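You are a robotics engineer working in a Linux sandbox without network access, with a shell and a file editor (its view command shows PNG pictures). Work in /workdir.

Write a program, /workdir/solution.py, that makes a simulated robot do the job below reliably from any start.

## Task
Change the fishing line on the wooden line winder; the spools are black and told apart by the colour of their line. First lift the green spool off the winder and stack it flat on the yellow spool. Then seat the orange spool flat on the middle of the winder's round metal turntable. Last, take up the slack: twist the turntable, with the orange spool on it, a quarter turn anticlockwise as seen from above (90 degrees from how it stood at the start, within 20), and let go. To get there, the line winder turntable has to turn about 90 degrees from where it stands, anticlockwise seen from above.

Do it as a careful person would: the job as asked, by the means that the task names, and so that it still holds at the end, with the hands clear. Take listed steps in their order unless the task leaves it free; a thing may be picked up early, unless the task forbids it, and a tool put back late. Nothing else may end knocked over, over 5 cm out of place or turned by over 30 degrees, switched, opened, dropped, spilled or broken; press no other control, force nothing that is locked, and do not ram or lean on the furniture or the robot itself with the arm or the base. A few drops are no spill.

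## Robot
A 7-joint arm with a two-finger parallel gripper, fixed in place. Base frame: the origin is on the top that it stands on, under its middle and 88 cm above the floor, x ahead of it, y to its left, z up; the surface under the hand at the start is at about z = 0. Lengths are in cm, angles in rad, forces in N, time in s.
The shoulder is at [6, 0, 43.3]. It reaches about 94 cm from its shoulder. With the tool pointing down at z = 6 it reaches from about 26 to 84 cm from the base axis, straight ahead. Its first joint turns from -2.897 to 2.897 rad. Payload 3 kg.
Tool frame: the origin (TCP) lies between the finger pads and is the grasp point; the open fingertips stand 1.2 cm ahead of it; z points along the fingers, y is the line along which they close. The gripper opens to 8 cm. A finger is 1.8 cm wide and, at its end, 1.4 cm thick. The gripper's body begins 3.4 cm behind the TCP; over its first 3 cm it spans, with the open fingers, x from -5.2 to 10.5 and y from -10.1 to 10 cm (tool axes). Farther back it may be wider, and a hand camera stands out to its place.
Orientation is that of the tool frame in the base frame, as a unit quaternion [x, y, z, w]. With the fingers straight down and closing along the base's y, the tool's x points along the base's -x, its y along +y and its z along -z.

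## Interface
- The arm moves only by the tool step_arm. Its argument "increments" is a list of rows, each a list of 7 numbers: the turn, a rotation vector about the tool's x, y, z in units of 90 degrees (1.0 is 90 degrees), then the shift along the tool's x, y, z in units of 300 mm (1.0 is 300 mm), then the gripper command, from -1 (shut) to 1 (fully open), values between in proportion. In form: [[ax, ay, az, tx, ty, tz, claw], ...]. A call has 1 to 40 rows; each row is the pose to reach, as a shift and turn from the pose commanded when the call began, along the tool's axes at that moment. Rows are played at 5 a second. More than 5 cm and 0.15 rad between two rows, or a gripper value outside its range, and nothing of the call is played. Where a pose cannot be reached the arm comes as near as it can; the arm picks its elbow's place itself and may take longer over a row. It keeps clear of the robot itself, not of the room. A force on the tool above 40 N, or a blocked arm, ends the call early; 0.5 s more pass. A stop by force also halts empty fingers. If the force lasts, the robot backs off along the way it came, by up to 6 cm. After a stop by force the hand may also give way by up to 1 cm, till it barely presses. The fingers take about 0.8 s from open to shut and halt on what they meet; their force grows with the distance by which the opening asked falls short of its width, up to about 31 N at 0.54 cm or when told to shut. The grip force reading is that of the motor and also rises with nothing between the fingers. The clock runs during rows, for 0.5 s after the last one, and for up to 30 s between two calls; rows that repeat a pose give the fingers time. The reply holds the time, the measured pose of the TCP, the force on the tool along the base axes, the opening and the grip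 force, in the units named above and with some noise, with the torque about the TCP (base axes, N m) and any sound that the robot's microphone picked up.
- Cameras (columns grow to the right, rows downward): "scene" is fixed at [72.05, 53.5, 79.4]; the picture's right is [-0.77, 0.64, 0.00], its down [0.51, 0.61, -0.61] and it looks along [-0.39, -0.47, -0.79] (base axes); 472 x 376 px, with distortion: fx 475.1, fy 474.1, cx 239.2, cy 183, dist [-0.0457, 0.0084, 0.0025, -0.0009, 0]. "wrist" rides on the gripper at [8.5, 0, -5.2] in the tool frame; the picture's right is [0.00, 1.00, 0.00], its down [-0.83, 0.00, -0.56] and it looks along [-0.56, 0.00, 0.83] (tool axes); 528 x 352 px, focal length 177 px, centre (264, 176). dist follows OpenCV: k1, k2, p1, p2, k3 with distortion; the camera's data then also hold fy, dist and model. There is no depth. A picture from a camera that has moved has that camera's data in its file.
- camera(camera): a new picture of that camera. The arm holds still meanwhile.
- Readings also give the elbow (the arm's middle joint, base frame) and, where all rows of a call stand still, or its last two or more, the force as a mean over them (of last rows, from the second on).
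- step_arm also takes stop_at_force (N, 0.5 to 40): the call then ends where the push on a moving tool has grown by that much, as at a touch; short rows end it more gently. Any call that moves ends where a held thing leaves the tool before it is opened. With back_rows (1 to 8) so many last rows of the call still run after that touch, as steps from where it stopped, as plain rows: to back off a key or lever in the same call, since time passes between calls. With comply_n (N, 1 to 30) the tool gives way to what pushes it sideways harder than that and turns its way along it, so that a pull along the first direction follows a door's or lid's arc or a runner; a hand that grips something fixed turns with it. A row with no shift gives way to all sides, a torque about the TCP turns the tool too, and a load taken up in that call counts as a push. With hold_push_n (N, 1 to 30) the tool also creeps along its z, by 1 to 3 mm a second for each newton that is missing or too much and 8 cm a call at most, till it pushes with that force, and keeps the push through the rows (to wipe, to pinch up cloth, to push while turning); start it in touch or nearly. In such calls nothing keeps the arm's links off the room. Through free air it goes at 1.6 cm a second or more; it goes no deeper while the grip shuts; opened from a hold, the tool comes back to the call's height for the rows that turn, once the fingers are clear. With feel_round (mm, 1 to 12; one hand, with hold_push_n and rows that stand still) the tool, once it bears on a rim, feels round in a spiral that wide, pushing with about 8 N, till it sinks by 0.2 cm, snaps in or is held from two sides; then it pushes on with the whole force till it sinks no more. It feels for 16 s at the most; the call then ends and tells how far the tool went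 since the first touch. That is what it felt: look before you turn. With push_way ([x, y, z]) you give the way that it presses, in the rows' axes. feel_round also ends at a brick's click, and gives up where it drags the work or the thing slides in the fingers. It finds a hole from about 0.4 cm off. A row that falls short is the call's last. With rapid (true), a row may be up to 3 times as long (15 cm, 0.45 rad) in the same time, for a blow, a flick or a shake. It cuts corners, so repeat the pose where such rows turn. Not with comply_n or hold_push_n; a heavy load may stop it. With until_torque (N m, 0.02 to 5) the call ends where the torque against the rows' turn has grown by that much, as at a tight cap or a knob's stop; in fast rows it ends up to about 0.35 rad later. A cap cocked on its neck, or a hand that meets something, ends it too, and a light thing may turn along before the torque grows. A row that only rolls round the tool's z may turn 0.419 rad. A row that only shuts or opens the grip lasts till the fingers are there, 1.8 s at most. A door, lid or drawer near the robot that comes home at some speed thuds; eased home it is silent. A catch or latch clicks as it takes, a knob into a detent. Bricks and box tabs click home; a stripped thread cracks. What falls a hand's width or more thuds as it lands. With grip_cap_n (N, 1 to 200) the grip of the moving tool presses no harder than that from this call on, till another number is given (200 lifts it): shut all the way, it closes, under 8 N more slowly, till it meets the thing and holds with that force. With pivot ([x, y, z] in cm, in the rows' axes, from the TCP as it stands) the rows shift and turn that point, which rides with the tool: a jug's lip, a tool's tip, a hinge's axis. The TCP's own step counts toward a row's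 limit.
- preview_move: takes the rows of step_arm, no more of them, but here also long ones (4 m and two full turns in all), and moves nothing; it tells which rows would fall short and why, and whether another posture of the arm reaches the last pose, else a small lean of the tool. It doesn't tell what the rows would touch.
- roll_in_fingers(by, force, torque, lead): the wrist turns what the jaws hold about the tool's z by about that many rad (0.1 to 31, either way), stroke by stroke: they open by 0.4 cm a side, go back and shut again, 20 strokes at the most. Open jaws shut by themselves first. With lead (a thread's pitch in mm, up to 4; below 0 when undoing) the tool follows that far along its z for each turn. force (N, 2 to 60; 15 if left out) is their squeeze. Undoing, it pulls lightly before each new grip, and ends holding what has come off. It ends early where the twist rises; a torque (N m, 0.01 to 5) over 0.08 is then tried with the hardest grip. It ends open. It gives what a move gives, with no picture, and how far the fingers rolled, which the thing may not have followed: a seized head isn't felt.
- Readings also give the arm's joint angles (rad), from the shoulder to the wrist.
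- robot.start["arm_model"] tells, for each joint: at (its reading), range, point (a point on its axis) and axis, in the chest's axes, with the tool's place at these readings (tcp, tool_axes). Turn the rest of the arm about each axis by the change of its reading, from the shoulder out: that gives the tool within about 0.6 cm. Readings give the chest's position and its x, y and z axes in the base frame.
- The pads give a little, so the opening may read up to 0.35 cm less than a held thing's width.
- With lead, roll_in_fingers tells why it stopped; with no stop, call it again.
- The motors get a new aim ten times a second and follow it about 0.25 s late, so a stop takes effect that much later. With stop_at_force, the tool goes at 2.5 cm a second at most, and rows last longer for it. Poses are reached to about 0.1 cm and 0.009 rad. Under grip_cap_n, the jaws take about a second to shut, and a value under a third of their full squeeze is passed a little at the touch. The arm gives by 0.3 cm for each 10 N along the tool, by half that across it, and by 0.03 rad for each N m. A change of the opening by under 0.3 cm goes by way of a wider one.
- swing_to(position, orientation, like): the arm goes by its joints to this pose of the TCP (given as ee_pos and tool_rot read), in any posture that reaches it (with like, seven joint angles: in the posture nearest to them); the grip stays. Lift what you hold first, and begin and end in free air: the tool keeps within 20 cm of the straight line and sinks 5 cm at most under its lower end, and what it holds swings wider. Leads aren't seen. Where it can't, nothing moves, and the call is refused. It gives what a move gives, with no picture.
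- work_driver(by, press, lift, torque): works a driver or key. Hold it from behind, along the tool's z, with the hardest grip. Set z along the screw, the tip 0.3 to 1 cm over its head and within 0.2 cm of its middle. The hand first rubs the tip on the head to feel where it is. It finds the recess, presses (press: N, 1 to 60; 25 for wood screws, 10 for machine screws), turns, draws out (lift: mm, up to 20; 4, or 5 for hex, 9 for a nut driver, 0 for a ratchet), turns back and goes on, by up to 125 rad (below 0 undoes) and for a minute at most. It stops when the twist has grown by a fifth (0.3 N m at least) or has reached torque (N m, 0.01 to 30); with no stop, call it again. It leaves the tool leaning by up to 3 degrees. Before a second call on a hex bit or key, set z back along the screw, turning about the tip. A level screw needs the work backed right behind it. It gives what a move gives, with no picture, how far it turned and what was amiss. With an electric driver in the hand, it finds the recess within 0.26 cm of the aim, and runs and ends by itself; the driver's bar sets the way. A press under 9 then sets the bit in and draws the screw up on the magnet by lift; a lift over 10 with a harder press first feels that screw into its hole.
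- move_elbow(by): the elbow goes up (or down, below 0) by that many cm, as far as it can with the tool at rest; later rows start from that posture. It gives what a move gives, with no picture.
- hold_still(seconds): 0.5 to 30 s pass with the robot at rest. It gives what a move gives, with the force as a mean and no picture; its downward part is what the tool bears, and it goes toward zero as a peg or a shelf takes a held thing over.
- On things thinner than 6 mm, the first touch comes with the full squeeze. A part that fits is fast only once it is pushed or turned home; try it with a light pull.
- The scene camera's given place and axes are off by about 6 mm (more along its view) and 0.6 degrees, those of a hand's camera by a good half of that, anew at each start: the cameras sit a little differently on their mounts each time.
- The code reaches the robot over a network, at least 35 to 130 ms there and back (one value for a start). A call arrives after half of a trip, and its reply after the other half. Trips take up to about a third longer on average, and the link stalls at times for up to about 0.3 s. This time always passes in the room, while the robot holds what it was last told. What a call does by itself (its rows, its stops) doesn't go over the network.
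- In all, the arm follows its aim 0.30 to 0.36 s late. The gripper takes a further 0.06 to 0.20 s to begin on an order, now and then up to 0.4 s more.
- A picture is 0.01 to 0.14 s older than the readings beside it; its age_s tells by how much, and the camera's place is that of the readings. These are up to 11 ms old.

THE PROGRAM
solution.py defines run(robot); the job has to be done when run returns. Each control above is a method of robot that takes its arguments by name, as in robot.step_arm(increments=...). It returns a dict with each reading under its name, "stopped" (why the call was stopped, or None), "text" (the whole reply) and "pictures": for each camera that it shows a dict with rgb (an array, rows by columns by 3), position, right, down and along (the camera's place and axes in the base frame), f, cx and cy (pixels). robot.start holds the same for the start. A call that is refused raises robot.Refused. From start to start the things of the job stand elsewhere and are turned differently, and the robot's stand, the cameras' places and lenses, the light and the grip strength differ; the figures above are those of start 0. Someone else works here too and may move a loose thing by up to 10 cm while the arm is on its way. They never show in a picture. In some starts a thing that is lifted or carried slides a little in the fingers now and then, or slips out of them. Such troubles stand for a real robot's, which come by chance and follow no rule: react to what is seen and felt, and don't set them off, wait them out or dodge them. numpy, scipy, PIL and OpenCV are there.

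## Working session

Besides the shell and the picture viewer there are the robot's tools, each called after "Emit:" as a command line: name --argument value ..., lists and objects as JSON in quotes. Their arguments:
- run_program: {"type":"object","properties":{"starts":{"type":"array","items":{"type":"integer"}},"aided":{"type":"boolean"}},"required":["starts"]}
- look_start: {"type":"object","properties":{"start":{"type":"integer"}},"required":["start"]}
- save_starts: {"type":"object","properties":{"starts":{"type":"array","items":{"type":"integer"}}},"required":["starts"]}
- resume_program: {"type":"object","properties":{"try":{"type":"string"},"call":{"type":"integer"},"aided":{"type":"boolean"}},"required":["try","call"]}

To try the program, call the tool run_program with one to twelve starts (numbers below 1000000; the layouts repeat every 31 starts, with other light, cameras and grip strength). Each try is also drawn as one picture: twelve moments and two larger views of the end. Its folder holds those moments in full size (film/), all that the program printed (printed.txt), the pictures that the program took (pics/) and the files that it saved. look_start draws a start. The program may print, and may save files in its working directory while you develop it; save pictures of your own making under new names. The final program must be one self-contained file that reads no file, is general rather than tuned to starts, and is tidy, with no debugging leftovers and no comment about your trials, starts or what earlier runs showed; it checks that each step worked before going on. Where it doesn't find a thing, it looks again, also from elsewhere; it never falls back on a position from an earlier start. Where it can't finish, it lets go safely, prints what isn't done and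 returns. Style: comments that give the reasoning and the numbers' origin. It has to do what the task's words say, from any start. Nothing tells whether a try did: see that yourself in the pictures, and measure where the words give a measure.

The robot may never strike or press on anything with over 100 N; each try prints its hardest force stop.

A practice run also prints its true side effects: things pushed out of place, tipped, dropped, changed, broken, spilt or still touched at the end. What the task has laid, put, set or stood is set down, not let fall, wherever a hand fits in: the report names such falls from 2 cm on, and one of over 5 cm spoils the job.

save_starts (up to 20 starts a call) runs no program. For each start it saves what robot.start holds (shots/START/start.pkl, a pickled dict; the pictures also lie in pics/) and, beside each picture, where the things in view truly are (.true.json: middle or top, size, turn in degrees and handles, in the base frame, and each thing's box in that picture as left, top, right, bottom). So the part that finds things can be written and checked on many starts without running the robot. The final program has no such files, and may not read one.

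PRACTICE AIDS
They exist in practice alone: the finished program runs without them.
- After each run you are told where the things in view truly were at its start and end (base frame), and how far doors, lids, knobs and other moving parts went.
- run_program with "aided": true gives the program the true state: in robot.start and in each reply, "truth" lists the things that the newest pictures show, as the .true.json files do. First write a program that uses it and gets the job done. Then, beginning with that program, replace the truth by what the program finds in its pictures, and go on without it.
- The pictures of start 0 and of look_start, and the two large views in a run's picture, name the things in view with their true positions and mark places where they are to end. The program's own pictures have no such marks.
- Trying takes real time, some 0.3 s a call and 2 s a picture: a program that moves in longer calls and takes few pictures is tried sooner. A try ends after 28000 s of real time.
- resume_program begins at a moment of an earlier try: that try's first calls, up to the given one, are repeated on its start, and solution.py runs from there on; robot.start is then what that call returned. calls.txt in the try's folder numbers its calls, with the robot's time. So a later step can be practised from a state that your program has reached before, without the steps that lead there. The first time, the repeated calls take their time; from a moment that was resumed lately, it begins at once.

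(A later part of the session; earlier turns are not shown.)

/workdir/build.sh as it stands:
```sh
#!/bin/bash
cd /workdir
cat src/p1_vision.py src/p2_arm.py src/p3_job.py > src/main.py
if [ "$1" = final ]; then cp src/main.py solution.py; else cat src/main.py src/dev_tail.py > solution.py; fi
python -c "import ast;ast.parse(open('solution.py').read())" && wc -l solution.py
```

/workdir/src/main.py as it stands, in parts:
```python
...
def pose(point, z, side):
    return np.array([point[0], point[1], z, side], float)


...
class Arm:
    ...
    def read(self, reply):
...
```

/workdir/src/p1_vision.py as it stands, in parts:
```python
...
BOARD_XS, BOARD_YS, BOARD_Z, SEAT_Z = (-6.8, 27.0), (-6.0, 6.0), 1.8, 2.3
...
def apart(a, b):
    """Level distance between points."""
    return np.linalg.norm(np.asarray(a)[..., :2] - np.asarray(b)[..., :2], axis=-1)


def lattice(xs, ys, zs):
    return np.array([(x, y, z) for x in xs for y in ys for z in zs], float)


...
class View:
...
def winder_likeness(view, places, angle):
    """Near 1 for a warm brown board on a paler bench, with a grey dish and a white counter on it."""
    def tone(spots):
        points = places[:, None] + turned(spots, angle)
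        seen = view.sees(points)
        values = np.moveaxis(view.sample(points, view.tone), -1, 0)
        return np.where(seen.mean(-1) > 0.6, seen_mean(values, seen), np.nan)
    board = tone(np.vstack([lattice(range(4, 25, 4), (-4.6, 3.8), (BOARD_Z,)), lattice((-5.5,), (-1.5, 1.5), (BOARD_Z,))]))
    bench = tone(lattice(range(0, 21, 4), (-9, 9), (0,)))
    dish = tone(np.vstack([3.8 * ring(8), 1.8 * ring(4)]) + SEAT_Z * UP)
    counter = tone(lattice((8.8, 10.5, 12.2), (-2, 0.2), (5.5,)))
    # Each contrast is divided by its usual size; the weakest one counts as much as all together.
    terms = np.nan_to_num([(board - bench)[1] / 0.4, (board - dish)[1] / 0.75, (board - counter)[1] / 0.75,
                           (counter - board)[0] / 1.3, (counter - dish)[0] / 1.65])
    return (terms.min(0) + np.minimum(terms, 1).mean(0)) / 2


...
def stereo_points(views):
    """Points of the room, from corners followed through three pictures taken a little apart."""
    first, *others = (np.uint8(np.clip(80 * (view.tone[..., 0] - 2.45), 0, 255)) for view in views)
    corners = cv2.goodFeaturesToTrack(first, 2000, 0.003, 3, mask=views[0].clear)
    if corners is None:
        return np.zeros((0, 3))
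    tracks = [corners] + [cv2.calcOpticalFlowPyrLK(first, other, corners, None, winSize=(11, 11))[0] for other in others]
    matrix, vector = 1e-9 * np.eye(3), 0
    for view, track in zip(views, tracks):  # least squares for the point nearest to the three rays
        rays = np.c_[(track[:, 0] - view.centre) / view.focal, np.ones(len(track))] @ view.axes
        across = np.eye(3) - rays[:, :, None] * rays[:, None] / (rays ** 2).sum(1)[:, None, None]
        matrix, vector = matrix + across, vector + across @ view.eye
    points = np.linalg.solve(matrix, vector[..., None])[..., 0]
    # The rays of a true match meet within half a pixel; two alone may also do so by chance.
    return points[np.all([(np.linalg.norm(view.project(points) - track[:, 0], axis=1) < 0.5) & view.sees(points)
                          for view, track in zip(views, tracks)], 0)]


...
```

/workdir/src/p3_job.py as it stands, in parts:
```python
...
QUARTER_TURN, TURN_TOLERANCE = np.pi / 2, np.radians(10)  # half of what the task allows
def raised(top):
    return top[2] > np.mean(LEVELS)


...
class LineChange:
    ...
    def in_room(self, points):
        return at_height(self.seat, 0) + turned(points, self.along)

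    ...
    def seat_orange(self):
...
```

```bash
cd /workdir; cat src/p2_arm.py
```

```text
# ------------------------------------------------------------------------------------ moving
# The fingers always point down, so a pose is (x, y, z, side); side is the direction in which the
# wrist camera stands out from the hand.

SHOULDER = np.array([6.0, 0.0])
# Sides that the last joint allows, counted from the direction shoulder to hand.
SIDES = np.radians(np.arange(90, 331, 10))
OPEN, SHUT = 1.0, -1.0

# The pads take a spool this far below its top; on the turntable that leaves the fingertips
# (1.2 below the TCP) 0.35 above the rim.
GRIP_DEPTH = 0.35
# A carried spool clears the rim and a spool on the bench even when it has slid to the fingertips,
# and has less than 5 cm to fall if it slips out.
CARRY_Z = 6.6
# For a close look: fingertips 2 cm above a stack, and set back so that the line shows under the flange.
HOVER_Z, HOVER_BACK = 8.0, 2.0
# Fingertips above a drinks can (11.5) and above the winder's reel (20).
OVER_CANS_Z, OVER_REEL_Z = 15.0, 24.0
# A gap this wide between the hand and a thing needs no more care.
WIDE_GAP = 3.5


class Slipped(Exception):
    """The spool has left the fingers."""


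class Blocked(Exception):
    """A move could not be made as planned; another way may do."""


class Stuck(Exception):
    """The job cannot go on."""


def pose(point, z, side):
    return np.array([point[0], point[1], z, side], float)


def azimuth(point):
    return np.arctan2(point[1] - SHOULDER[1], point[0] - SHOULDER[0])


def unwound(side, point):
    """The same side, within one turn from the direction shoulder to point, as the last joint counts it."""
    return azimuth(point) + (side - azimuth(point)) % (2 * np.pi)


def from_shoulder(angle, distance, z, side):
    return pose(SHOULDER + distance * heading(angle)[:2], z, side)


def in_the_open(at, z):
    """The pose at height z, and far enough from the shoulder for the hand to turn freely."""
    return from_shoulder(azimuth(at), max(apart(at, SHOULDER), 36), z, at[3])


def round_the_mast():
    """The way out for an arm that reaches round the back of the mast on its own plate.

    The mast stands 30 cm from the shoulder, at 140 degrees. The hand goes out behind it, folds in
    high above the shoulder, passes it on the inside and comes down again on the robot's left.
    """
    legs = ((180, 48, 45, 280), (180, 14, 80, 360), (135, 14, 80, 315), (90, 14, 80, 270), (90, 44, 45, 270))
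    return [from_shoulder(np.radians(angle), distance, z, np.radians(side)) for angle, distance, z, side in legs]


def steps(start, waypoints, step, turn):
    """Poses along straight legs through the waypoints, at most step cm and turn rad apart."""
    poses = [start]
    for goal in waypoints:
        change = goal - poses[-1]
        count = int(max(1, np.ceil(np.linalg.norm(change[:3]) / step), np.ceil(abs(change[3]) / turn)))
        poses += list(poses[-1] + change * np.arange(1, count + 1)[:, None] / count)
    return np.array(poses[1:])


def outline(xs, ys, top):
    """Points 1.5 cm apart round a rectangle, as obstacles that reach from the bench up to top."""
    corners = [pose((xs[i], ys[j]), top, 0) for i, j in ((0, 0), (1, 0), (1, 1), (0, 1))]
    return steps(corners[-1], corners, 1.5, 1)[:, :3]


def crowding(obstacles, poses, holding):
    """For each pose, 0 where the hand has wide gaps all round and 1 or more where a part of it touches."""
    # Each part's back, front and half width in tool axes, and its underside above the TCP:
    # fingertips, fingers, body, camera, and a spool that has slid down a little.
    jaw = SPOOL_R if holding else 4.0
    parts = [(-1, 1, jaw + 1.5, -1.2), (-1.2, 1.2, jaw + 2.7, 1.0), (-5.2, 3.5, 10.1, 3.4), (0, 10.8, 3, 3.4)]
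    if holding:
        parts.append((-SPOOL_R, SPOOL_R, SPOOL_R, GRIP_DEPTH - SPOOL_H - 0.5))
    obstacles = obstacles[cKDTree(poses[:, :2]).query(obstacles[:, :2])[0] < 16]
    dx, dy = obstacles[:, 0] - poses[:, :1], obstacles[:, 1] - poses[:, 1:2]
    cos, sin = np.cos(poses[:, 3:]), np.sin(poses[:, 3:])
    x, y = dx * cos + dy * sin, np.abs(dy * cos - dx * sin)
    total = 0
    for back, front, half, underside in parts:
        beside = np.hypot(x - np.clip(x, back, front), np.maximum(y - half, 0))
        above = 2.5 * (poses[:, 2:3] + underside - obstacles[:, 2])  # heights are known better than places
        total = total + (1 - np.maximum(beside, above).min(1, initial=WIDE_GAP) / WIDE_GAP) ** 3
    return total


class Arm:
    def __init__(self, robot):
        self.robot = robot
        self.grip, self.holding = OPEN, False
        self.camera_shift = np.zeros(3)
        self.read(robot.start)

    def read(self, reply):
        tcp = np.array(reply["ee_pos"], float)
        self.tool = Rotation.from_quat(reply["tool_rot"])
        self.width, self.joints = reply["gripper_width"], np.array(reply["joint angles"])
        x, y, _ = self.tool.apply((1, 0, 0))
        self.pose = np.r_[tcp, unwound(np.arctan2(y, x), tcp)]
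        if self.holding and self.width < SPOOL_R:
            self.holding = False
            raise Slipped

    def rows(self, poses):
        tools = Rotation.from_rotvec((poses[:, 3:] - np.pi) * UP) * Rotation.from_quat((0, 1, 0, 0))
        turns = (self.tool.inv() * tools).as_rotvec() / (np.pi / 2)
        shifts = self.tool.inv().apply(poses[:, :3] - self.pose[:3]) / 30
        return np.c_[turns, shifts, np.full(len(poses), self.grip)].tolist()

    def reaches(self, waypoints):
        rows = self.rows(steps(self.pose, waypoints, 15, 1.0))
        return len(rows) <= 40 and "every row is in reach" in self.robot.preview_move(increments=rows)["text"]

    def move(self, waypoints, step=3.0, turn=0.13, **options):
        """Goes through the waypoints. True where the touch asked for by stop_at_force ended the move."""
        poses = steps(self.pose, [*waypoints, waypoints[-1]], step, turn)
        for first in range(0, len(poses), 40):
            reply = self.robot.step_arm(increments=self.rows(poses[first:first + 40]), **options)
            self.read(reply)
            if reply["stopped"] and "as much as was asked" in reply["stopped"]:
                return True
            if reply["stopped"]:
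                raise Blocked(reply["stopped"])
        if np.linalg.norm((self.pose - poses[-1]) * (1, 1, 1, 10)) > 1.5:
            raise Blocked("the arm fell short of its aim")
        return False

    def to_height(self, z, **options):
        return self.move([pose(self.pose, z, self.pose[3])], **options)

    def set_grip(self, grip):
        self.grip, self.holding = grip, False
        self.read(self.robot.step_arm(increments=[[0, 0, 0, 0, 0, 0, grip]] * 3))
        self.holding = -0.7 < self.width - 2 * SPOOL_R < 0.4  # the opening reads up to 0.35 cm too little

    def posture(self, joints):
        """The tool's place and turn at these joint angles, and how far left of the hand's line the elbow is."""
        model, turn, shift, points = self.robot.start["arm_model"], Rotation.identity(), np.zeros(3), []
        for at, axis, point, angle in zip(model["at"], model["axis"], model["point"], joints):
            points.append(turn.apply(point) + shift)
            turn = turn * Rotation.from_rotvec((angle - at) * np.array(axis))
            shift = points[-1] - turn.apply(point)
        tcp = turn.apply(model["tcp"]) + shift
        return tcp, turn, (points[3] - points[0]) @ heading(azimuth(tcp) + np.pi / 2)

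    def lean(self):
        return self.posture(self.joints)[2]

    def lean_to(self, wanted):
        """Swings the elbow sideways as far as the joints allow; in steps of 5 cm the tool strays under 0.5 cm."""
        limits = (np.array(self.robot.start["arm_model"]["range"]) + (0.1, -0.1)).T
        for _ in range(6):
            tcp, turn, lean = self.posture(self.joints)
            aim = lean + np.clip(wanted - lean, -5, 5)

            def misfit(joints):
                new_tcp, new_turn, new_lean = self.posture(joints)
                return np.r_[new_tcp - tcp, 20 * (new_turn * turn.inv()).as_rotvec(), new_lean - aim]
            fit = least_squares(misfit, np.clip(self.joints, *limits), bounds=limits)
            if abs(wanted - lean) < 1.5 or fit.cost > 0.01 or np.abs(fit.x - self.joints).max() > 1:
                return
            self.read(self.robot.swing_to(position=list(self.pose[:3]), orientation=list(self.tool.as_quat()),
                                          like=list(fit.x)))

    def view(self):
        view = View(self.robot.camera(camera="wrist")["pictures"]["wrist"], self.tool.apply(self.camera_shift))
        view.hide_hand(self.pose[:3], self.tool, self.width)
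        return view
```

```bash
cd /workdir; sed -n 1,330p src/p3_job.py
```

```text
# ----------------------------------------------------------------------------------- the job

# Support (see fit_spool) needed to believe a spool where it was last seen, and anywhere else.
CONFIRMS, DISCOVERS = 0.15, 0.28
# A spool counts as centred within this; that near the middle it can only lie flat.
CENTRED = 0.5
QUARTER_TURN, TURN_TOLERANCE = np.pi / 2, np.radians(10)  # half of what the task allows


def raised(top):
    return top[2] > np.mean(LEVELS)


def hover(top, side):
    return pose(top + HOVER_BACK * heading(side), HOVER_Z, side)


def way_down(top, side):
    """From the close look to fingertips just above the spool, then straight down round it."""
    return [hover(top, side), pose(top, top[2] + 2.0, side), pose(top, top[2] - GRIP_DEPTH, side)]


class LineChange:
    def __init__(self, robot):
        self.robot = robot
        self.arm = Arm(robot)
        self.spools = {}      # colour -> place where it was last seen
        self.hints = []       # places of spools whose colour didn't show
        self.held = None      # colour of the spool in the fingers
        self.bumps = []       # poses that the hand was aiming for when it met something
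        self.fixed = outline((-22.5, 14.5), (-13.5, 20.5), 10.0)  # the plate that the arm stands on
        self.seat = None      # middle of the turntable's dish
        self.along = None     # direction from there to the reel
        self.rim_phase = None
        self.turn = 0.0       # how far the turntable has turned
        self.turn_seen = False

    def local(self, points):
        """Points in the winder's frame; in_room is the way back."""
        return turned(points[..., :3] - at_height(self.seat, 0), -self.along)

    def in_room(self, points):
        return at_height(self.seat, 0) + turned(points, self.along)

    # Finding things

    def scene_hints(self, picture):
        """The three likeliest spools in a scene picture; good to about 2 cm, so only places to look at."""
        view, hints = View(picture), []
        for top in spool_candidates(view, SHOULDER, 80, 0.5):
            if all(apart(top, other) > 2 * SPOOL_R for other in hints):
                hints.append(top)
        return hints[:3]

    def survey(self):
        """Looks all round from above the spools, for the winder and for what stands in the hand's way."""
        arm = self.arm
        scene = self.robot.start["pictures"]["scene"]
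        self.hints = self.scene_hints(scene)
        eye, along = np.array(scene["position"]), np.array(scene["along"])
        places = ([np.mean(self.hints, 0)] if self.hints else []) + self.hints + [eye - along * eye[2] / along[2]]
        for place in places:
            height = max(arm.pose[2], OVER_REEL_Z)
            stand = in_the_open(pose(place, height, arm.pose[3]), height)
            routes = ([pose(arm.pose, height, arm.pose[3]), stand],
                      [*round_the_mast(), pose(stand, height, azimuth(stand) + np.pi)])
            route = next(filter(arm.reaches, routes), None)
            if route is None:
                continue
            arm.move(route)
            triples = [self.stereo_views(stand, azimuth(stand) + side) for side in np.radians((320, 250, 180, 110))]
            all_round = [views[0] for views in triples]
            place, angle, likeness = find_winder(all_round, stand, 40)
            if likeness > 0.6:  # the winder gives 0.7 to 1
                place, self.along = fit_board(all_round, place, angle)
                self.seat = at_height(place, SEAT_Z)
                self.map_obstacles(np.vstack([stereo_points(views) for views in triples]))
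                for view in all_round:
                    self.recognise(view)
                return
        raise Stuck("the winder was not found")

    def stereo_views(self, stand, side):
        """Three views 3 cm apart: enough to tell a can's distance to about 1 cm."""
        views = []
        for shift in (np.zeros(3), 3 * heading(side + np.pi / 2), 3 * heading(side + np.pi / 6)):
            self.arm.move([pose(stand[:3] + shift, OVER_REEL_Z, side)])
            views.append(self.arm.view())
        return views

    def map_obstacles(self, points):
        # Board, counter, reel and crank; then the wall and the cabinet behind the winder,
        # which are too plain for stereo.
        winder = np.vstack([outline(BOARD_XS, BOARD_YS, BOARD_Z), outline((7.3, 13.5), (-3.6, 1.6), 6.0),
                            outline((12.5, 25), (-5, 3), 20.0), outline((16, 22), (-11.5, -5), 20.0),
                            outline((-40, 40), (14, 15), 60.0), outline((38, 60), (-14, 14), 30.0)])
        # Of the stereo points, those well above a spool, off the winder and not alone are tall things.
        local = self.local(points)
        on_winder = (np.abs(local[:, 0] - 12) < 20) & (np.abs(local[:, 1]) < 7)
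        tall = points[(points[:, 2] > 4.5) & (points[:, 2] < OVER_REEL_Z) & ~on_winder]
        tall = tall[cKDTree(tall).query_ball_point(tall, 2.0, return_length=True) >= 4]
        tall[:, 2] = np.maximum(tall[:, 2], 12.0)  # the top may not have shown; a can is 11.5 high
        self.fixed = np.vstack([self.fixed, self.in_room(winder), np.unique(np.round(tall), axis=0)])

    def recognise(self, view, guesses=None):
        """Notes the spools that a wrist view shows, and returns their colours."""
        noted = {colour: top for colour, top in self.spools.items() if colour != self.held}
        if guesses is None:
            guesses = [*noted.values(), *spool_candidates(view, self.arm.pose, 30, 0.25)[:10]]
        best = {}
        for guess in guesses:
            top, support, measured = locate_spool(view, guess)
            gaps = {colour: np.linalg.norm(top - place) for colour, place in noted.items()}
            colour = line_colour(view, top)
            if colour is None and support > DISCOVERS:  # in deep shadow, a spool is known by its place
                colour = next((name for name, gap in gaps.items() if gap < 1.5), None)
            x, y, _ = self.local(top)
            on_board = BOARD_XS[0] < x < BOARD_XS[1] and BOARD_YS[0] < y < BOARD_YS[1]
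            stacked = any(apart(top, place) < 2.5 and not raised(place) for name, place in noted.items() if name != colour)
            if not measured and (not (on_board or stacked) if raised(top) else on_board):  # in the air, or in wood
                continue
            known = gaps.get(colour, np.inf) < 2.5
            if colour is None:
                if support > DISCOVERS and all(apart(top, hint) > SPOOL_R for hint in self.hints):
                    self.hints.insert(0, top)
            elif colour != self.held and support > max(CONFIRMS if known else DISCOVERS, best.get(colour, (0,))[0]):
                glimpse = known and np.linalg.norm(top - view.eye) > CLOSE  # can't better what is noted
                best[colour] = support, noted[colour] if glimpse else top
        for colour, (_, top) in best.items():  # what was noted at that place before is no longer there
            self.spools = {name: place for name, place in self.spools.items()
                           if name == self.held or np.linalg.norm(place - top) > 1.5} | {colour: top}
        return set(best) & set(self.spools)

    def look(self):
        """Takes a wrist picture and notes the spools in it: held, lying about, or under another."""
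        view = self.arm.view()
        if self.held:
            gripped = self.arm.pose[:3] + GRIP_DEPTH * UP
            top, support = fit_spool(view, gripped - 0.3 * UP, 1.2, 0.9)
            self.spools[self.held] = top if support > CONFIRMS else gripped
            view.hide_spool(self.spools[self.held])
        seen = self.recognise(view)
        for top in [self.spools[colour] for colour in seen]:
            if raised(top) and apart(top, self.seat) > RIM_R:
                view.hide_spool(top)
                seen |= self.recognise(view, [at_height(top, SPOOL_H)])
        return seen

    def search(self, colour):
        """Looks for a spool where it was, at the places hinted at, then in widening rings."""
        tried = [self.spools.pop(colour)] if colour in self.spools else []
        if tried and self.visit(tried[0]) and colour in self.look():
            return
        middle = tried[0] if tried else self.in_room((0, -22, 0))
        self.hints = self.scene_hints(self.robot.camera(camera="scene")["pictures"]["scene"]) + self.hints
        rings = [*(middle + 10 * ring(6)), *(middle + 22 * ring(10))]
        for _ in range(24):
            taken = tried + [top for other, top in self.spools.items() if other != self.held]
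            hints = [hint for hint in self.hints if all(apart(hint, other) > 4 for other in taken)]
            if not hints and not rings:
                break
            tried.append(min(hints, key=lambda hint: apart(hint, middle)) if hints else rings.pop(0))
            if self.visit(tried[-1]) and colour in self.look():
                return
        raise Stuck(f"the {colour} spool was not found")

    def visit(self, place):
        """Brings a place into view from the side, if the hand can stand there freely."""
        def standpoint(side):
            if self.held:  # beside the place, so that the held spool doesn't hide it
                return [pose(place + 7 * heading(side + np.pi / 2), CARRY_Z, side)]
            return [pose(place + 5 * heading(side), OVER_CANS_Z, side)]
        x, y, _ = self.local(place)
        if y > 8 or x > 36 or not 20 < apart(place, (0, 0)) < 80:  # behind the winder, or out of reach
            return False
        side = self.best_side(place, standpoint, 0.3)
        try:
            if side is not None:
                self.travel(standpoint(side)[0])
        except Blocked:
            return False
        return side is not None

    def approach(self, colour, twist=0.0):
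        """Hovers by a spool till a look finds it at rest where the look before did; returns its place.

        The side is chosen so that the hand can go down, and then turn by twist.
        """
        for _ in range(10):
            if colour not in self.spools:
                self.search(colour)
            top = self.spools[colour]

            def grasp(side):
                poses = way_down(top, side)
                return [*poses, *steps(poses[-1], [poses[-1] + (0, 0, 0, twist)], 1, 0.3)]
            side = self.best_side(top, grasp)
            if side is not None:
                self.travel(hover(top, side))
            if side is None or colour not in self.look():
                self.search(colour)
            elif np.linalg.norm(self.spools[colour] - top) < 0.3:
                return self.spools[colour]
        raise Blocked(f"the {colour} spool could not be seen at rest")

    # Getting about

    def obstacles(self, goal):
        """All that is in the way but what lies at the goal. A carried spool is kept from over the others.

        The turntable always counts as loaded: it spins so freely that one brush would undo the turn.
        """
        discs = [(top, SPOOL_R) for colour, top in self.spools.items() if colour != self.held]
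        discs.append((self.seat + SPOOL_H * UP, RIM_R))
        margin = (1.1 if self.held else 0.0) * UP
        return np.vstack([self.fixed] + [top + margin + radius * ring(16) for top, radius in discs
                                         if apart(top, goal) > 4])

    def best_side(self, place, poses_at, limit=np.inf):
        """The side whose poses are in reach and have most room, or None. Of equals, the least turning wins."""
        now, options = self.arm.pose, []
        for side in [now[3], *(azimuth(place) + SIDES)]:
            poses = np.array(poses_at(side))
            turns = poses[:, 3] - azimuth(place)
            crowded = crowding(self.obstacles(poses[-1]), poses, self.held).max()
            bumped = sum(np.linalg.norm((poses - bump) * (1, 1, 1, 5), axis=1).min() < 2.5 for bump in self.bumps)
            if SIDES[0] - 0.1 < turns.min() and turns.max() < SIDES[-1] + 0.1 and crowded < limit:
                options.append((20 * crowded + 10 * bumped + abs(side - now[3]), side, list(poses)))
        for _, side, poses in sorted(options, key=lambda option: option[0]):
            detour = [in_the_open(now, now[2]), in_the_open(poses[0], poses[0][2])]
            if self.arm.reaches(poses) or self.arm.reaches(detour + poses):
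                return side
        return None

    def travel(self, goal):
        """Moves to a pose; to or from the winder, by way of a stop in front of the turntable.

        For a long move the arm swings its elbow ahead of time, which over the winder could bring
        the forearm against the shelf on the wall.
        """
        arm = self.arm
        leaving, entering = (self.local(end)[1] > BOARD_YS[0] - 3 for end in (arm.pose, goal))
        if leaving != entering:
            z, side = CARRY_Z if self.held else OVER_CANS_Z, (goal if entering else arm.pose)[3]
            fronts = np.array([pose(front, z, side) for front in self.in_room(lattice((-1, -7, 5), (-14, -20, -26), (0,)))])
            self.go(fronts[np.maximum(crowding(self.obstacles(self.seat), fronts, self.held), 0.1).argmin()])
        if entering:
            self.mind_elbow(goal[3] - arm.pose[3])
        self.go(goal)

    def mind_elbow(self, turn):
        """Leans the elbow so that it stays on the side away from the wall while the hand turns that far.

        The arm shares a turn among its joints, which takes the elbow 4.5 cm to the right for each
        rad anticlockwise. Over the turntable, 5 cm toward the wall brings the forearm to the shelf.
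        """
        away = -np.sign(np.cos(azimuth(self.seat) - self.along))  # +1 where the free side is the arm's left
        needed = 3 + max(4.5 * turn * away, 0)
        if self.arm.lean() * away < needed:
            self.arm.lean_to((needed + 4) * away)

    def go(self, goal):
        """Takes the best of the straight way, the ways over the top and the ways round by one corner."""
        start, obstacles = self.arm.pose, self.obstacles(goal)
        middle = (start + goal) / 2
        routes = [[goal]]
        for z in (middle[2], OVER_CANS_Z, OVER_REEL_Z):
            routes.append([pose(start, z, start[3]), pose(goal, z, goal[3]), goal])
            routes.append([in_the_open(start, z), in_the_open(goal, z), goal])
        if np.linalg.norm((goal - start) * (1, 1, 1, 10)) > 3:
            routes += [[pose(corner, middle[2], side), goal] for corner in grid(middle[:3], 16, 4).reshape(-1, 3)
                       for side in (start[3], middle[3], goal[3]) if apart(corner, SHOULDER) > 30]
        unavoidable = crowding(obstacles, np.array([start, goal]), self.held).max()
        options = []
        for route in routes:
            poses = steps(start, route, 2.0, 0.2)
            crowded = crowding(obstacles, poses, self.held)
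            lengths = np.linalg.norm(np.diff(np.vstack([start, poses]), axis=0)[:, :2], axis=1)
            # Low down, an empty hand could meet something that the survey missed, so that way counts
            # double; high up, a spool that slips falls far, so that way is the last resort.
            risk = 30 * (poses[:, 2] > CARRY_Z + 1) if self.held else poses[:, 2] < OVER_CANS_Z - 0.5
            squeeze = np.maximum(crowded - 0.8 * unavoidable, 0).sum()
            if crowded.max() < max(0.6, unavoidable + 0.1):
                options.append((50 * squeeze + lengths @ (1 + risk) + len(poses), crowded.max(), route))
        for _, crowded, route in sorted(options, key=lambda option: option[0])[:30]:
            if self.arm.reaches(route):
                step = 2.0 if self.held else 3.5
                return self.feel_along(route, step) if crowded > 0.3 else self.arm.move(route, step)
        raise Blocked("there is no clear way")

    def feel_along(self, waypoints, step):
        """A slow move through a tight place. At a touch it backs off and notes the aim as a bad one."""
        start = self.arm.pose
        if self.arm.move(waypoints, step, stop_at_force=5):
            self.bumps.append(waypoints[-1])
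            planned = steps(start, waypoints, 0.5, 0.05)
            reached = np.linalg.norm((planned - self.arm.pose) * (1, 1, 1, 10), axis=1).argmin()
            self.arm.move([planned[max(reached - 5, 0)]], step)
            raise Blocked("the hand met something")

    # Handling

    def grasp(self, top):
        arm = self.arm
        self.feel_along(way_down(top, arm.pose[3])[1:], 1.0)
        arm.set_grip(SHUT)
        if not arm.holding:
            self.let_go()
            raise Blocked("the fingers did not close on the spool")

    def let_go(self):
        self.arm.set_grip(OPEN)
        self.held = None
        self.arm.to_height(max(self.arm.pose[2], HOVER_Z), step=1.5)

    def pick_up(self, colour, top):
        self.grasp(top)
        self.held = colour
        self.arm.to_height(CARRY_Z, step=1.0)

    def put_on(self, below):
        """Sets the held spool down on the middle of the spool of that colour, or of the turntable for None."""
        arm, offset = self.arm, np.zeros(3)

        def resting_place():
            return (self.spools[below] if below else self.seat) + SPOOL_H * UP

        def in_sight():
```

```bash
cd /workdir; sed -n 330,900p src/p3_job.py; cat src/dev_tail.py
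```

```text
        def in_sight():
            return below in self.look() | {None}
        for _ in range(10):
            if below and below not in self.spools:
                self.search(below)
            goal = resting_place()
            side = self.best_side(goal, lambda side: [pose(goal, z, side) for z in (CARRY_Z, goal[2] - GRIP_DEPTH)])
            if side is not None:
                self.travel(pose(goal - offset, CARRY_Z, side))
            if side is None or not in_sight():
                if below:
                    self.search(below)
                continue
            offset, goal = self.spools[self.held] - arm.pose[:3], resting_place()
            if apart(self.spools[self.held], goal) > CENTRED:
                continue
            arm.move([pose(goal - offset, CARRY_Z, side)])
            # 0.2 cm a row is 1 cm/s, so that the arm's lag adds little to the 3 N of the touch.
            touched = arm.move([pose(goal - offset, goal[2] - GRIP_DEPTH - 0.8, side)], 0.2, stop_at_force=3)
            if touched and in_sight() and np.linalg.norm(self.spools[self.held] - resting_place()) < 1.5 * CENTRED:
                return self.let_go()
            arm.to_height(CARRY_Z, step=1.0)
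        raise Blocked("the spool could not be brought onto its place")

    def rim(self, colour, near, slack):
        """fit_rim in a new view, with the spool of that colour on the turntable."""
        view = self.arm.view()
        view.hide_spool(self.spools[colour])
        return fit_rim(view, near, slack)

    # The steps. Each returns True once it has seen that it is done; otherwise it acts and is called again.

    def measure_turntable(self):
        """Calibrates the camera on the green spool, then finds the rim's middle and how it is turned."""
        arm, sightings = self.arm, []
        arm.camera_shift = np.zeros(3)
        top = self.spools.setdefault("green", self.seat + SPOOL_H * UP)
        top = at_height(top, LEVELS[1] if raised(top) else LEVELS[0])
        for side in self.along - np.radians((120, 75, 30)):  # the camera over the free bench, the hand off the reel
            self.travel(hover(top - 2.5 * heading(self.along), unwound(side, top)))
            sightings.append((arm.tool, *fit_spool(arm.view(), top, 2.4, 2.1)))
        shift, misfit = mount_shift([sighting[:2] for sighting in sightings], top[2])
        if misfit > 0.3 or np.linalg.norm(shift) > 2.5 or min(support for _, _, support in sightings) < CONFIRMS:
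            self.search("green")  # it was moved meanwhile, or a fit went wrong
            return False
        arm.camera_shift = shift
        self.spools["green"] = np.mean([place + tool.apply(shift) for tool, place, _ in sightings], 0)
        near = self.spools["green"] if apart(top, self.seat) < RIM_R else self.seat
        # From nearly straight above, the dish's wall doesn't show under the rim and shift its outline.
        side = unwound(self.along - np.pi / 2, near)
        self.travel(pose(near - 4.5 * heading(side), 13.0, side))
        centres, supports = self.rim("green", near, 1.8)
        if supports.max() < 0.2:  # the rim gives 0.35 to 0.55
            return False
        self.seat, self.rim_phase = at_height(centres[supports.argmax()], SEAT_Z), RIM_PHASES[supports.argmax()]
        for colour in ("yellow", "orange"):
            if colour not in self.spools:
                self.search(colour)
        return True

    def stack_green(self):
        if not self.held:
            top = self.approach("green")
            yellow = self.spools.get("yellow")
            if yellow is not None and np.linalg.norm(top - SPOOL_H * UP - yellow) < CENTRED:
                return True
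            self.pick_up("green", top)
        self.put_on("yellow")
        return False

    def seat_orange(self):
        if not self.held:
            top = self.approach("orange")
            if np.linalg.norm(top - SPOOL_H * UP - self.seat) < CENTRED:
                return True
            self.pick_up("orange", top)
        self.put_on(None)
        return False

    def twist(self):
        """The turntable is wider than the gripper opens, so it is turned by the spool, pressed down on it."""
        arm, before, wanted = self.arm, self.turn, QUARTER_TURN - self.turn
        self.turn_seen &= self.seat_orange()  # setting the spool anew may nudge the turntable
        if self.turn_seen and abs(wanted) < TURN_TOLERANCE:
            return True
        top = self.approach("orange", wanted)
        self.mind_elbow(wanted)
        self.grasp(top)
        first_side, record = arm.pose[3], []
        try:
            while True:
                angle = arm.pose[3] - first_side
                record.append((angle, self.rim("orange", self.seat, 0.4)[1]))
                self.turn = self.turn_shown(before, record)
                # The rim looks the same every 30 degrees, so it is watched at least every 15.
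                stroke = np.clip(QUARTER_TURN - self.turn, -RIM_PITCH / 2, RIM_PITCH / 2)
                if abs(stroke) < 0.07 or abs(angle + stroke) > abs(wanted) + 0.2 or len(record) > 8:
                    break
                arm.move([arm.pose + (0, 0, 0, stroke)], turn=0.06, hold_push_n=8)
        finally:
            arm.to_height(arm.pose[2] + 0.3)  # the arm has given that much under the push
            self.let_go()
        record.append((angle, self.rim("orange", self.seat, 0.4)[1]))
        self.turn, self.turn_seen = self.turn_shown(before, record), True
        return False

    def turn_shown(self, before, record):
        """The turntable's turn that best explains the rim's looks, each noted as (hand's turn, supports).

        It may have begun a little off what was thought, and have lagged behind the hand or,
        where the spool sits off its middle, run ahead.
        """
        begun, share = np.meshgrid(before + np.radians(np.arange(-14, 15)), np.linspace(0, 1.2, 61))
        support = np.mean([np.interp(self.rim_phase + begun + share * angle, RIM_PHASES, supports, period=RIM_PITCH)
                           for angle, supports in record], 0)
        # Where the pictures leave it open, the plainest account wins: it followed the hand.
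        best = (support - 0.02 * np.abs(1 - share) - 0.05 * np.abs(begun - before)).argmax()
        return (begun + share * record[-1][0]).flat[best]

    # The whole

    def persist(self, step):
        for _ in range(10):
            try:
                if step():
                    return
            except Slipped:
                if self.held:
                    self.spools[self.held] = at_height(self.arm.pose, SPOOL_H)
                self.let_go()
            except Blocked as reason:
                print(f"Trying again: {reason}.")
        raise Stuck("it did not work in ten tries")

    def leave(self):
        """Sets down whatever is still held, and takes the hand well clear."""
        if self.held:
            self.arm.to_height(SPOOL_H - GRIP_DEPTH - 0.4, step=0.2, stop_at_force=3)
            self.let_go()
        if self.seat is not None:  # without the winder found, the hand has not come down
            self.travel(in_the_open(self.arm.pose, OVER_REEL_Z))


def run(robot):
    job = LineChange(robot)
    to_do = [("find the winder's turntable", job.measure_turntable),
             ("stack the green spool on the yellow one", job.stack_green),
             ("seat the orange spool on the turntable", job.seat_orange),
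             ("turn the turntable a quarter turn", job.twist),
             ("check that the stack still stands", job.stack_green)]
    try:
        job.survey()
        while to_do:
            job.persist(to_do[0][1])
            to_do.pop(0)
        print(f"Done; the turntable has turned {np.degrees(job.turn):.0f} degrees.")
    except (Stuck, Blocked, robot.Refused) as reason:
        print(f"Stopped: {reason}. Not done: " + "; ".join(name for name, _ in to_do) + ".")
    try:
        job.leave()
    except (Slipped, Blocked, robot.Refused):
        job.arm.set_grip(OPEN)
        print("The hand could not be taken clear.")


# ---- development logging (not part of the final program)
import pickle as _pickle, time as _time, traceback as _tb
_LOG = []; _T = []
def _wrap(cls, name, show):
    f = getattr(cls, name)
    def g(self, *a, **k):
        try:
            r = f(self, *a, **k)
        except Exception as e:
            _T.append('%s %s raised %r' % (name, [np.round(x, 1).tolist() if isinstance(x, (np.ndarray, list)) else x for x in a if not callable(x)], e)); raise
        s = show(self, r, *a, **k)
        if s: _T.append(name + ' ' + s)
        return r
    setattr(cls, name, g)
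def _p(p): return '(%.1f %.1f %.1f %d)' % (p[0], p[1], p[2], np.degrees(p[3]))
class _Spy:
    def __init__(s, r): s.r = r; s.start = r.start; s.Refused = r.Refused; s.n = 0; s.pv = 0; s.job = None; s.reply = r.start
    def _do(s, name, k):
        s.n += 1; s.reply = getattr(s.r, name)(**k)
        for line in s.reply['text'].split('\n'):
            if 'lean' in line or 'thud' in line or 'sound' in line: print('#%d' % s.n, line); _T.append('NOTE ' + line)
        return s.reply
    def step_arm(s, **k): return s._do('step_arm', k)
    def swing_to(s, **k): return s._do('swing_to', k)
    def move_elbow(s, **k): e = s.reply['elbow']; r = s._do('move_elbow', k); _T.append('elbow %s -> %s' % (e, r['elbow'])); return r
    def preview_move(s, **k): s.n += 1; s.pv += 1; r = s.r.preview_move(**k); s.text = r['text']; return r
    def camera(s, camera):
        s.n += 1; r = s.r.camera(camera=camera); j = s.job
        _LOG.append(dict(n=s.n, cam=camera, pic=r['pictures'][camera], truth=r.get('truth'), p=j.arm.pose[:3].copy(), side=j.arm.pose[3], q=j.arm.tool.as_quat(), w=j.arm.width,
                         held=j.held, shift=j.arm.camera_shift.copy(), spools=dict(j.spools), seat=j.seat, tag=_tb.extract_stack()[-3].name + '/' + _tb.extract_stack()[-5].name))
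        return r
_init = LineChange.__init__
def _i(self, robot): _init(self, robot); robot.job = self
LineChange.__init__ = _i
def _w(arm):
    j = arm.robot.job
    return 0 if j.seat is None else turned(np.array(arm.robot.reply['elbow']) - j.seat, -j.along)[1]
def _err(job, c):
    tr = [np.array(t['centre']) + (0, 0, 1.2) for t in (_LOG[-1]['truth'] or []) if t['name'] == 'line spool']
    if not tr: return ''
    return ' e' + str(np.round(job.spools[c] - min(tr, key=lambda t: np.linalg.norm(t - job.spools[c])), 2))
_wrap(Arm, 'move', lambda s, r, w, *a, **k: '#%d t%.0f %s -> %s w%.2f F%s L%.0f W%.0f j5 %.1f j7 %.1f %s' % (s.robot.n, s.robot.reply['time_s'], ' '.join(_p(x) for x in w), _p(s.pose), s.width, np.round(s.robot.reply['ft_force']).astype(int), s.lean(), _w(s), s.robot.reply['joint angles'][4], s.robot.reply['joint angles'][6], ('TOUCH ' if r else '') + ' '.join(k)))
_wrap(Arm, 'reaches', lambda s, r, w: None if r else 'NO ' + _p(w[-1]) + ' ' + s.robot.text[:110].replace('\n', ' '))
_wrap(Arm, 'lean_to', lambda s, r, w: '%.1f -> %.1f W%.0f' % (w, s.lean(), _w(s)))
_wrap(Arm, 'set_grip', lambda s, r, g: '%d w%.2f' % (g, s.width))
_wrap(LineChange, 'look', lambda s, r: '#%d ' % s.robot.n + ' '.join('%s%s%s' % (c, np.round(s.spools[c], 2), _err(s, c)) for c in sorted(r) + ([s.held] if s.held else [])))
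_wrap(LineChange, 'survey', lambda s, r: 'seat %s along %.0f %s' % (np.round(s.seat, 1), np.degrees(s.along), {c: np.round(t, 1).tolist() for c, t in s.spools.items()}))
_wrap(LineChange, 'search', lambda s, r, c: c)
_wrap(LineChange, 'turn_shown', lambda s, r, b, rec: 'hand %.0f est %.0f peak %.0f contrast %.2f' % (np.degrees(rec[-1][0]), np.degrees(r), (np.degrees(RIM_PHASES[rec[-1][1].argmax()] - s.rim_phase - rec[-1][0] - b) + 15) % 30 - 15, np.ptp(rec[-1][1])))
_wrap(LineChange, 'measure_turntable', lambda s, r: '%s seat %s phase %s shift %s' % (r, np.round(s.seat, 2), s.rim_phase and round(np.degrees(s.rim_phase)), np.round(s.arm.camera_shift, 2)))
for _n in ('stack_green', 'seat_orange', 'twist'): _wrap(LineChange, _n, lambda s, r: str(r))
_run = run
def run(robot):
    spy = _Spy(robot); t0 = _time.time()
    try:
        _run(spy)
    finally:
        open('trace.txt', 'w').write('\n'.join(_T) + '\n')
        _pickle.dump(dict(log=_LOG, fixed=spy.job.fixed), open('log.pkl', 'wb'))
        print('calls', spy.n, 'previews', spy.pv, 'pics', len(_LOG), 'sim %.0f' % spy.reply['time_s'], 'real %.0f' % (_time.time() - t0), 'slips', sum(t.startswith('move') and 'Slipped' in t for t in _T), 'searches', sum(t.startswith('search') for t in _T))
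```

```bash
cd /workdir; python - <<'EOF'
import re
p='src/p3_job.py'; s=open(p).read()
old='''        arm, before, wanted = self.arm, self.turn, QUARTER_TURN - self.turn
        self.turn_seen &= self.seat_orange()  # setting the spool anew may nudge the turntable
        if self.turn_seen and abs(wanted) < TURN_TOLERANCE:
            return True
'''
new='''        arm, before, wanted = self.arm, self.turn, QUARTER_TURN - self.turn
        if not self.seat_orange():
            self.turn_seen = False  # setting the spool anew may have nudged the turntable
            return False
        if self.turn_seen and abs(wanted) < TURN_TOLERANCE:
            return True
'''
assert old in s; s=s.replace(old,new)
old='''            stacked = any(apart(top, place) < 2.5 and not raised(place) for name, place in noted.items() if name != colour)
'''
new='''            stacked = any(apart(top, place) < 2.5 and not raised(place)
                          for name, place in noted.items() if name != colour)
'''
assert old in s; s=s.replace(old,new)
old='''            fronts = np.array([pose(front, z, side) for front in self.in_room(lattice((-1, -7, 5), (-14, -20, -26), (0,)))])
'''
new='''            spots = self.in_room(lattice((-1, -7, 5), (-14, -20, -26), (0,)))
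            fronts = np.array([pose(spot, z, side) for spot in spots])
'''
assert old in s; s=s.replace(old,new)
open(p,'w').write(s)
p='src/p1_vision.py'; s=open(p).read()
old='''    board = tone(np.vstack([lattice(range(4, 25, 4), (-4.6, 3.8), (BOARD_Z,)), lattice((-5.5,), (-1.5, 1.5), (BOARD_Z,))]))
'''
new='''    board = tone(np.vstack([lattice(range(4, 25, 4), (-4.6, 3.8), (BOARD_Z,)),
                            lattice((-5.5,), (-1.5, 1.5), (BOARD_Z,))]))
'''
assert old in s; s=s.replace(old,new)
old='''    tracks = [corners] + [cv2.calcOpticalFlowPyrLK(first, other, corners, None, winSize=(11, 11))[0] for other in others]
'''
new='''    tracks = [corners] + [cv2.calcOpticalFlowPyrLK(first, other, corners, None, winSize=(11, 11))[0]
                          for other in others]
'''
assert old in s; s=s.replace(old,new)
open(p,'w').write(s)
EOF
./build.sh; awk 'length>120{print FILENAME": "FNR": "length}' src/p*.py; df -h /workdir | tail -1; du -sh runs
```

```text
1085 solution.py
/dev/vda        252G  2.2G   80G   3% /
610M	runs
```

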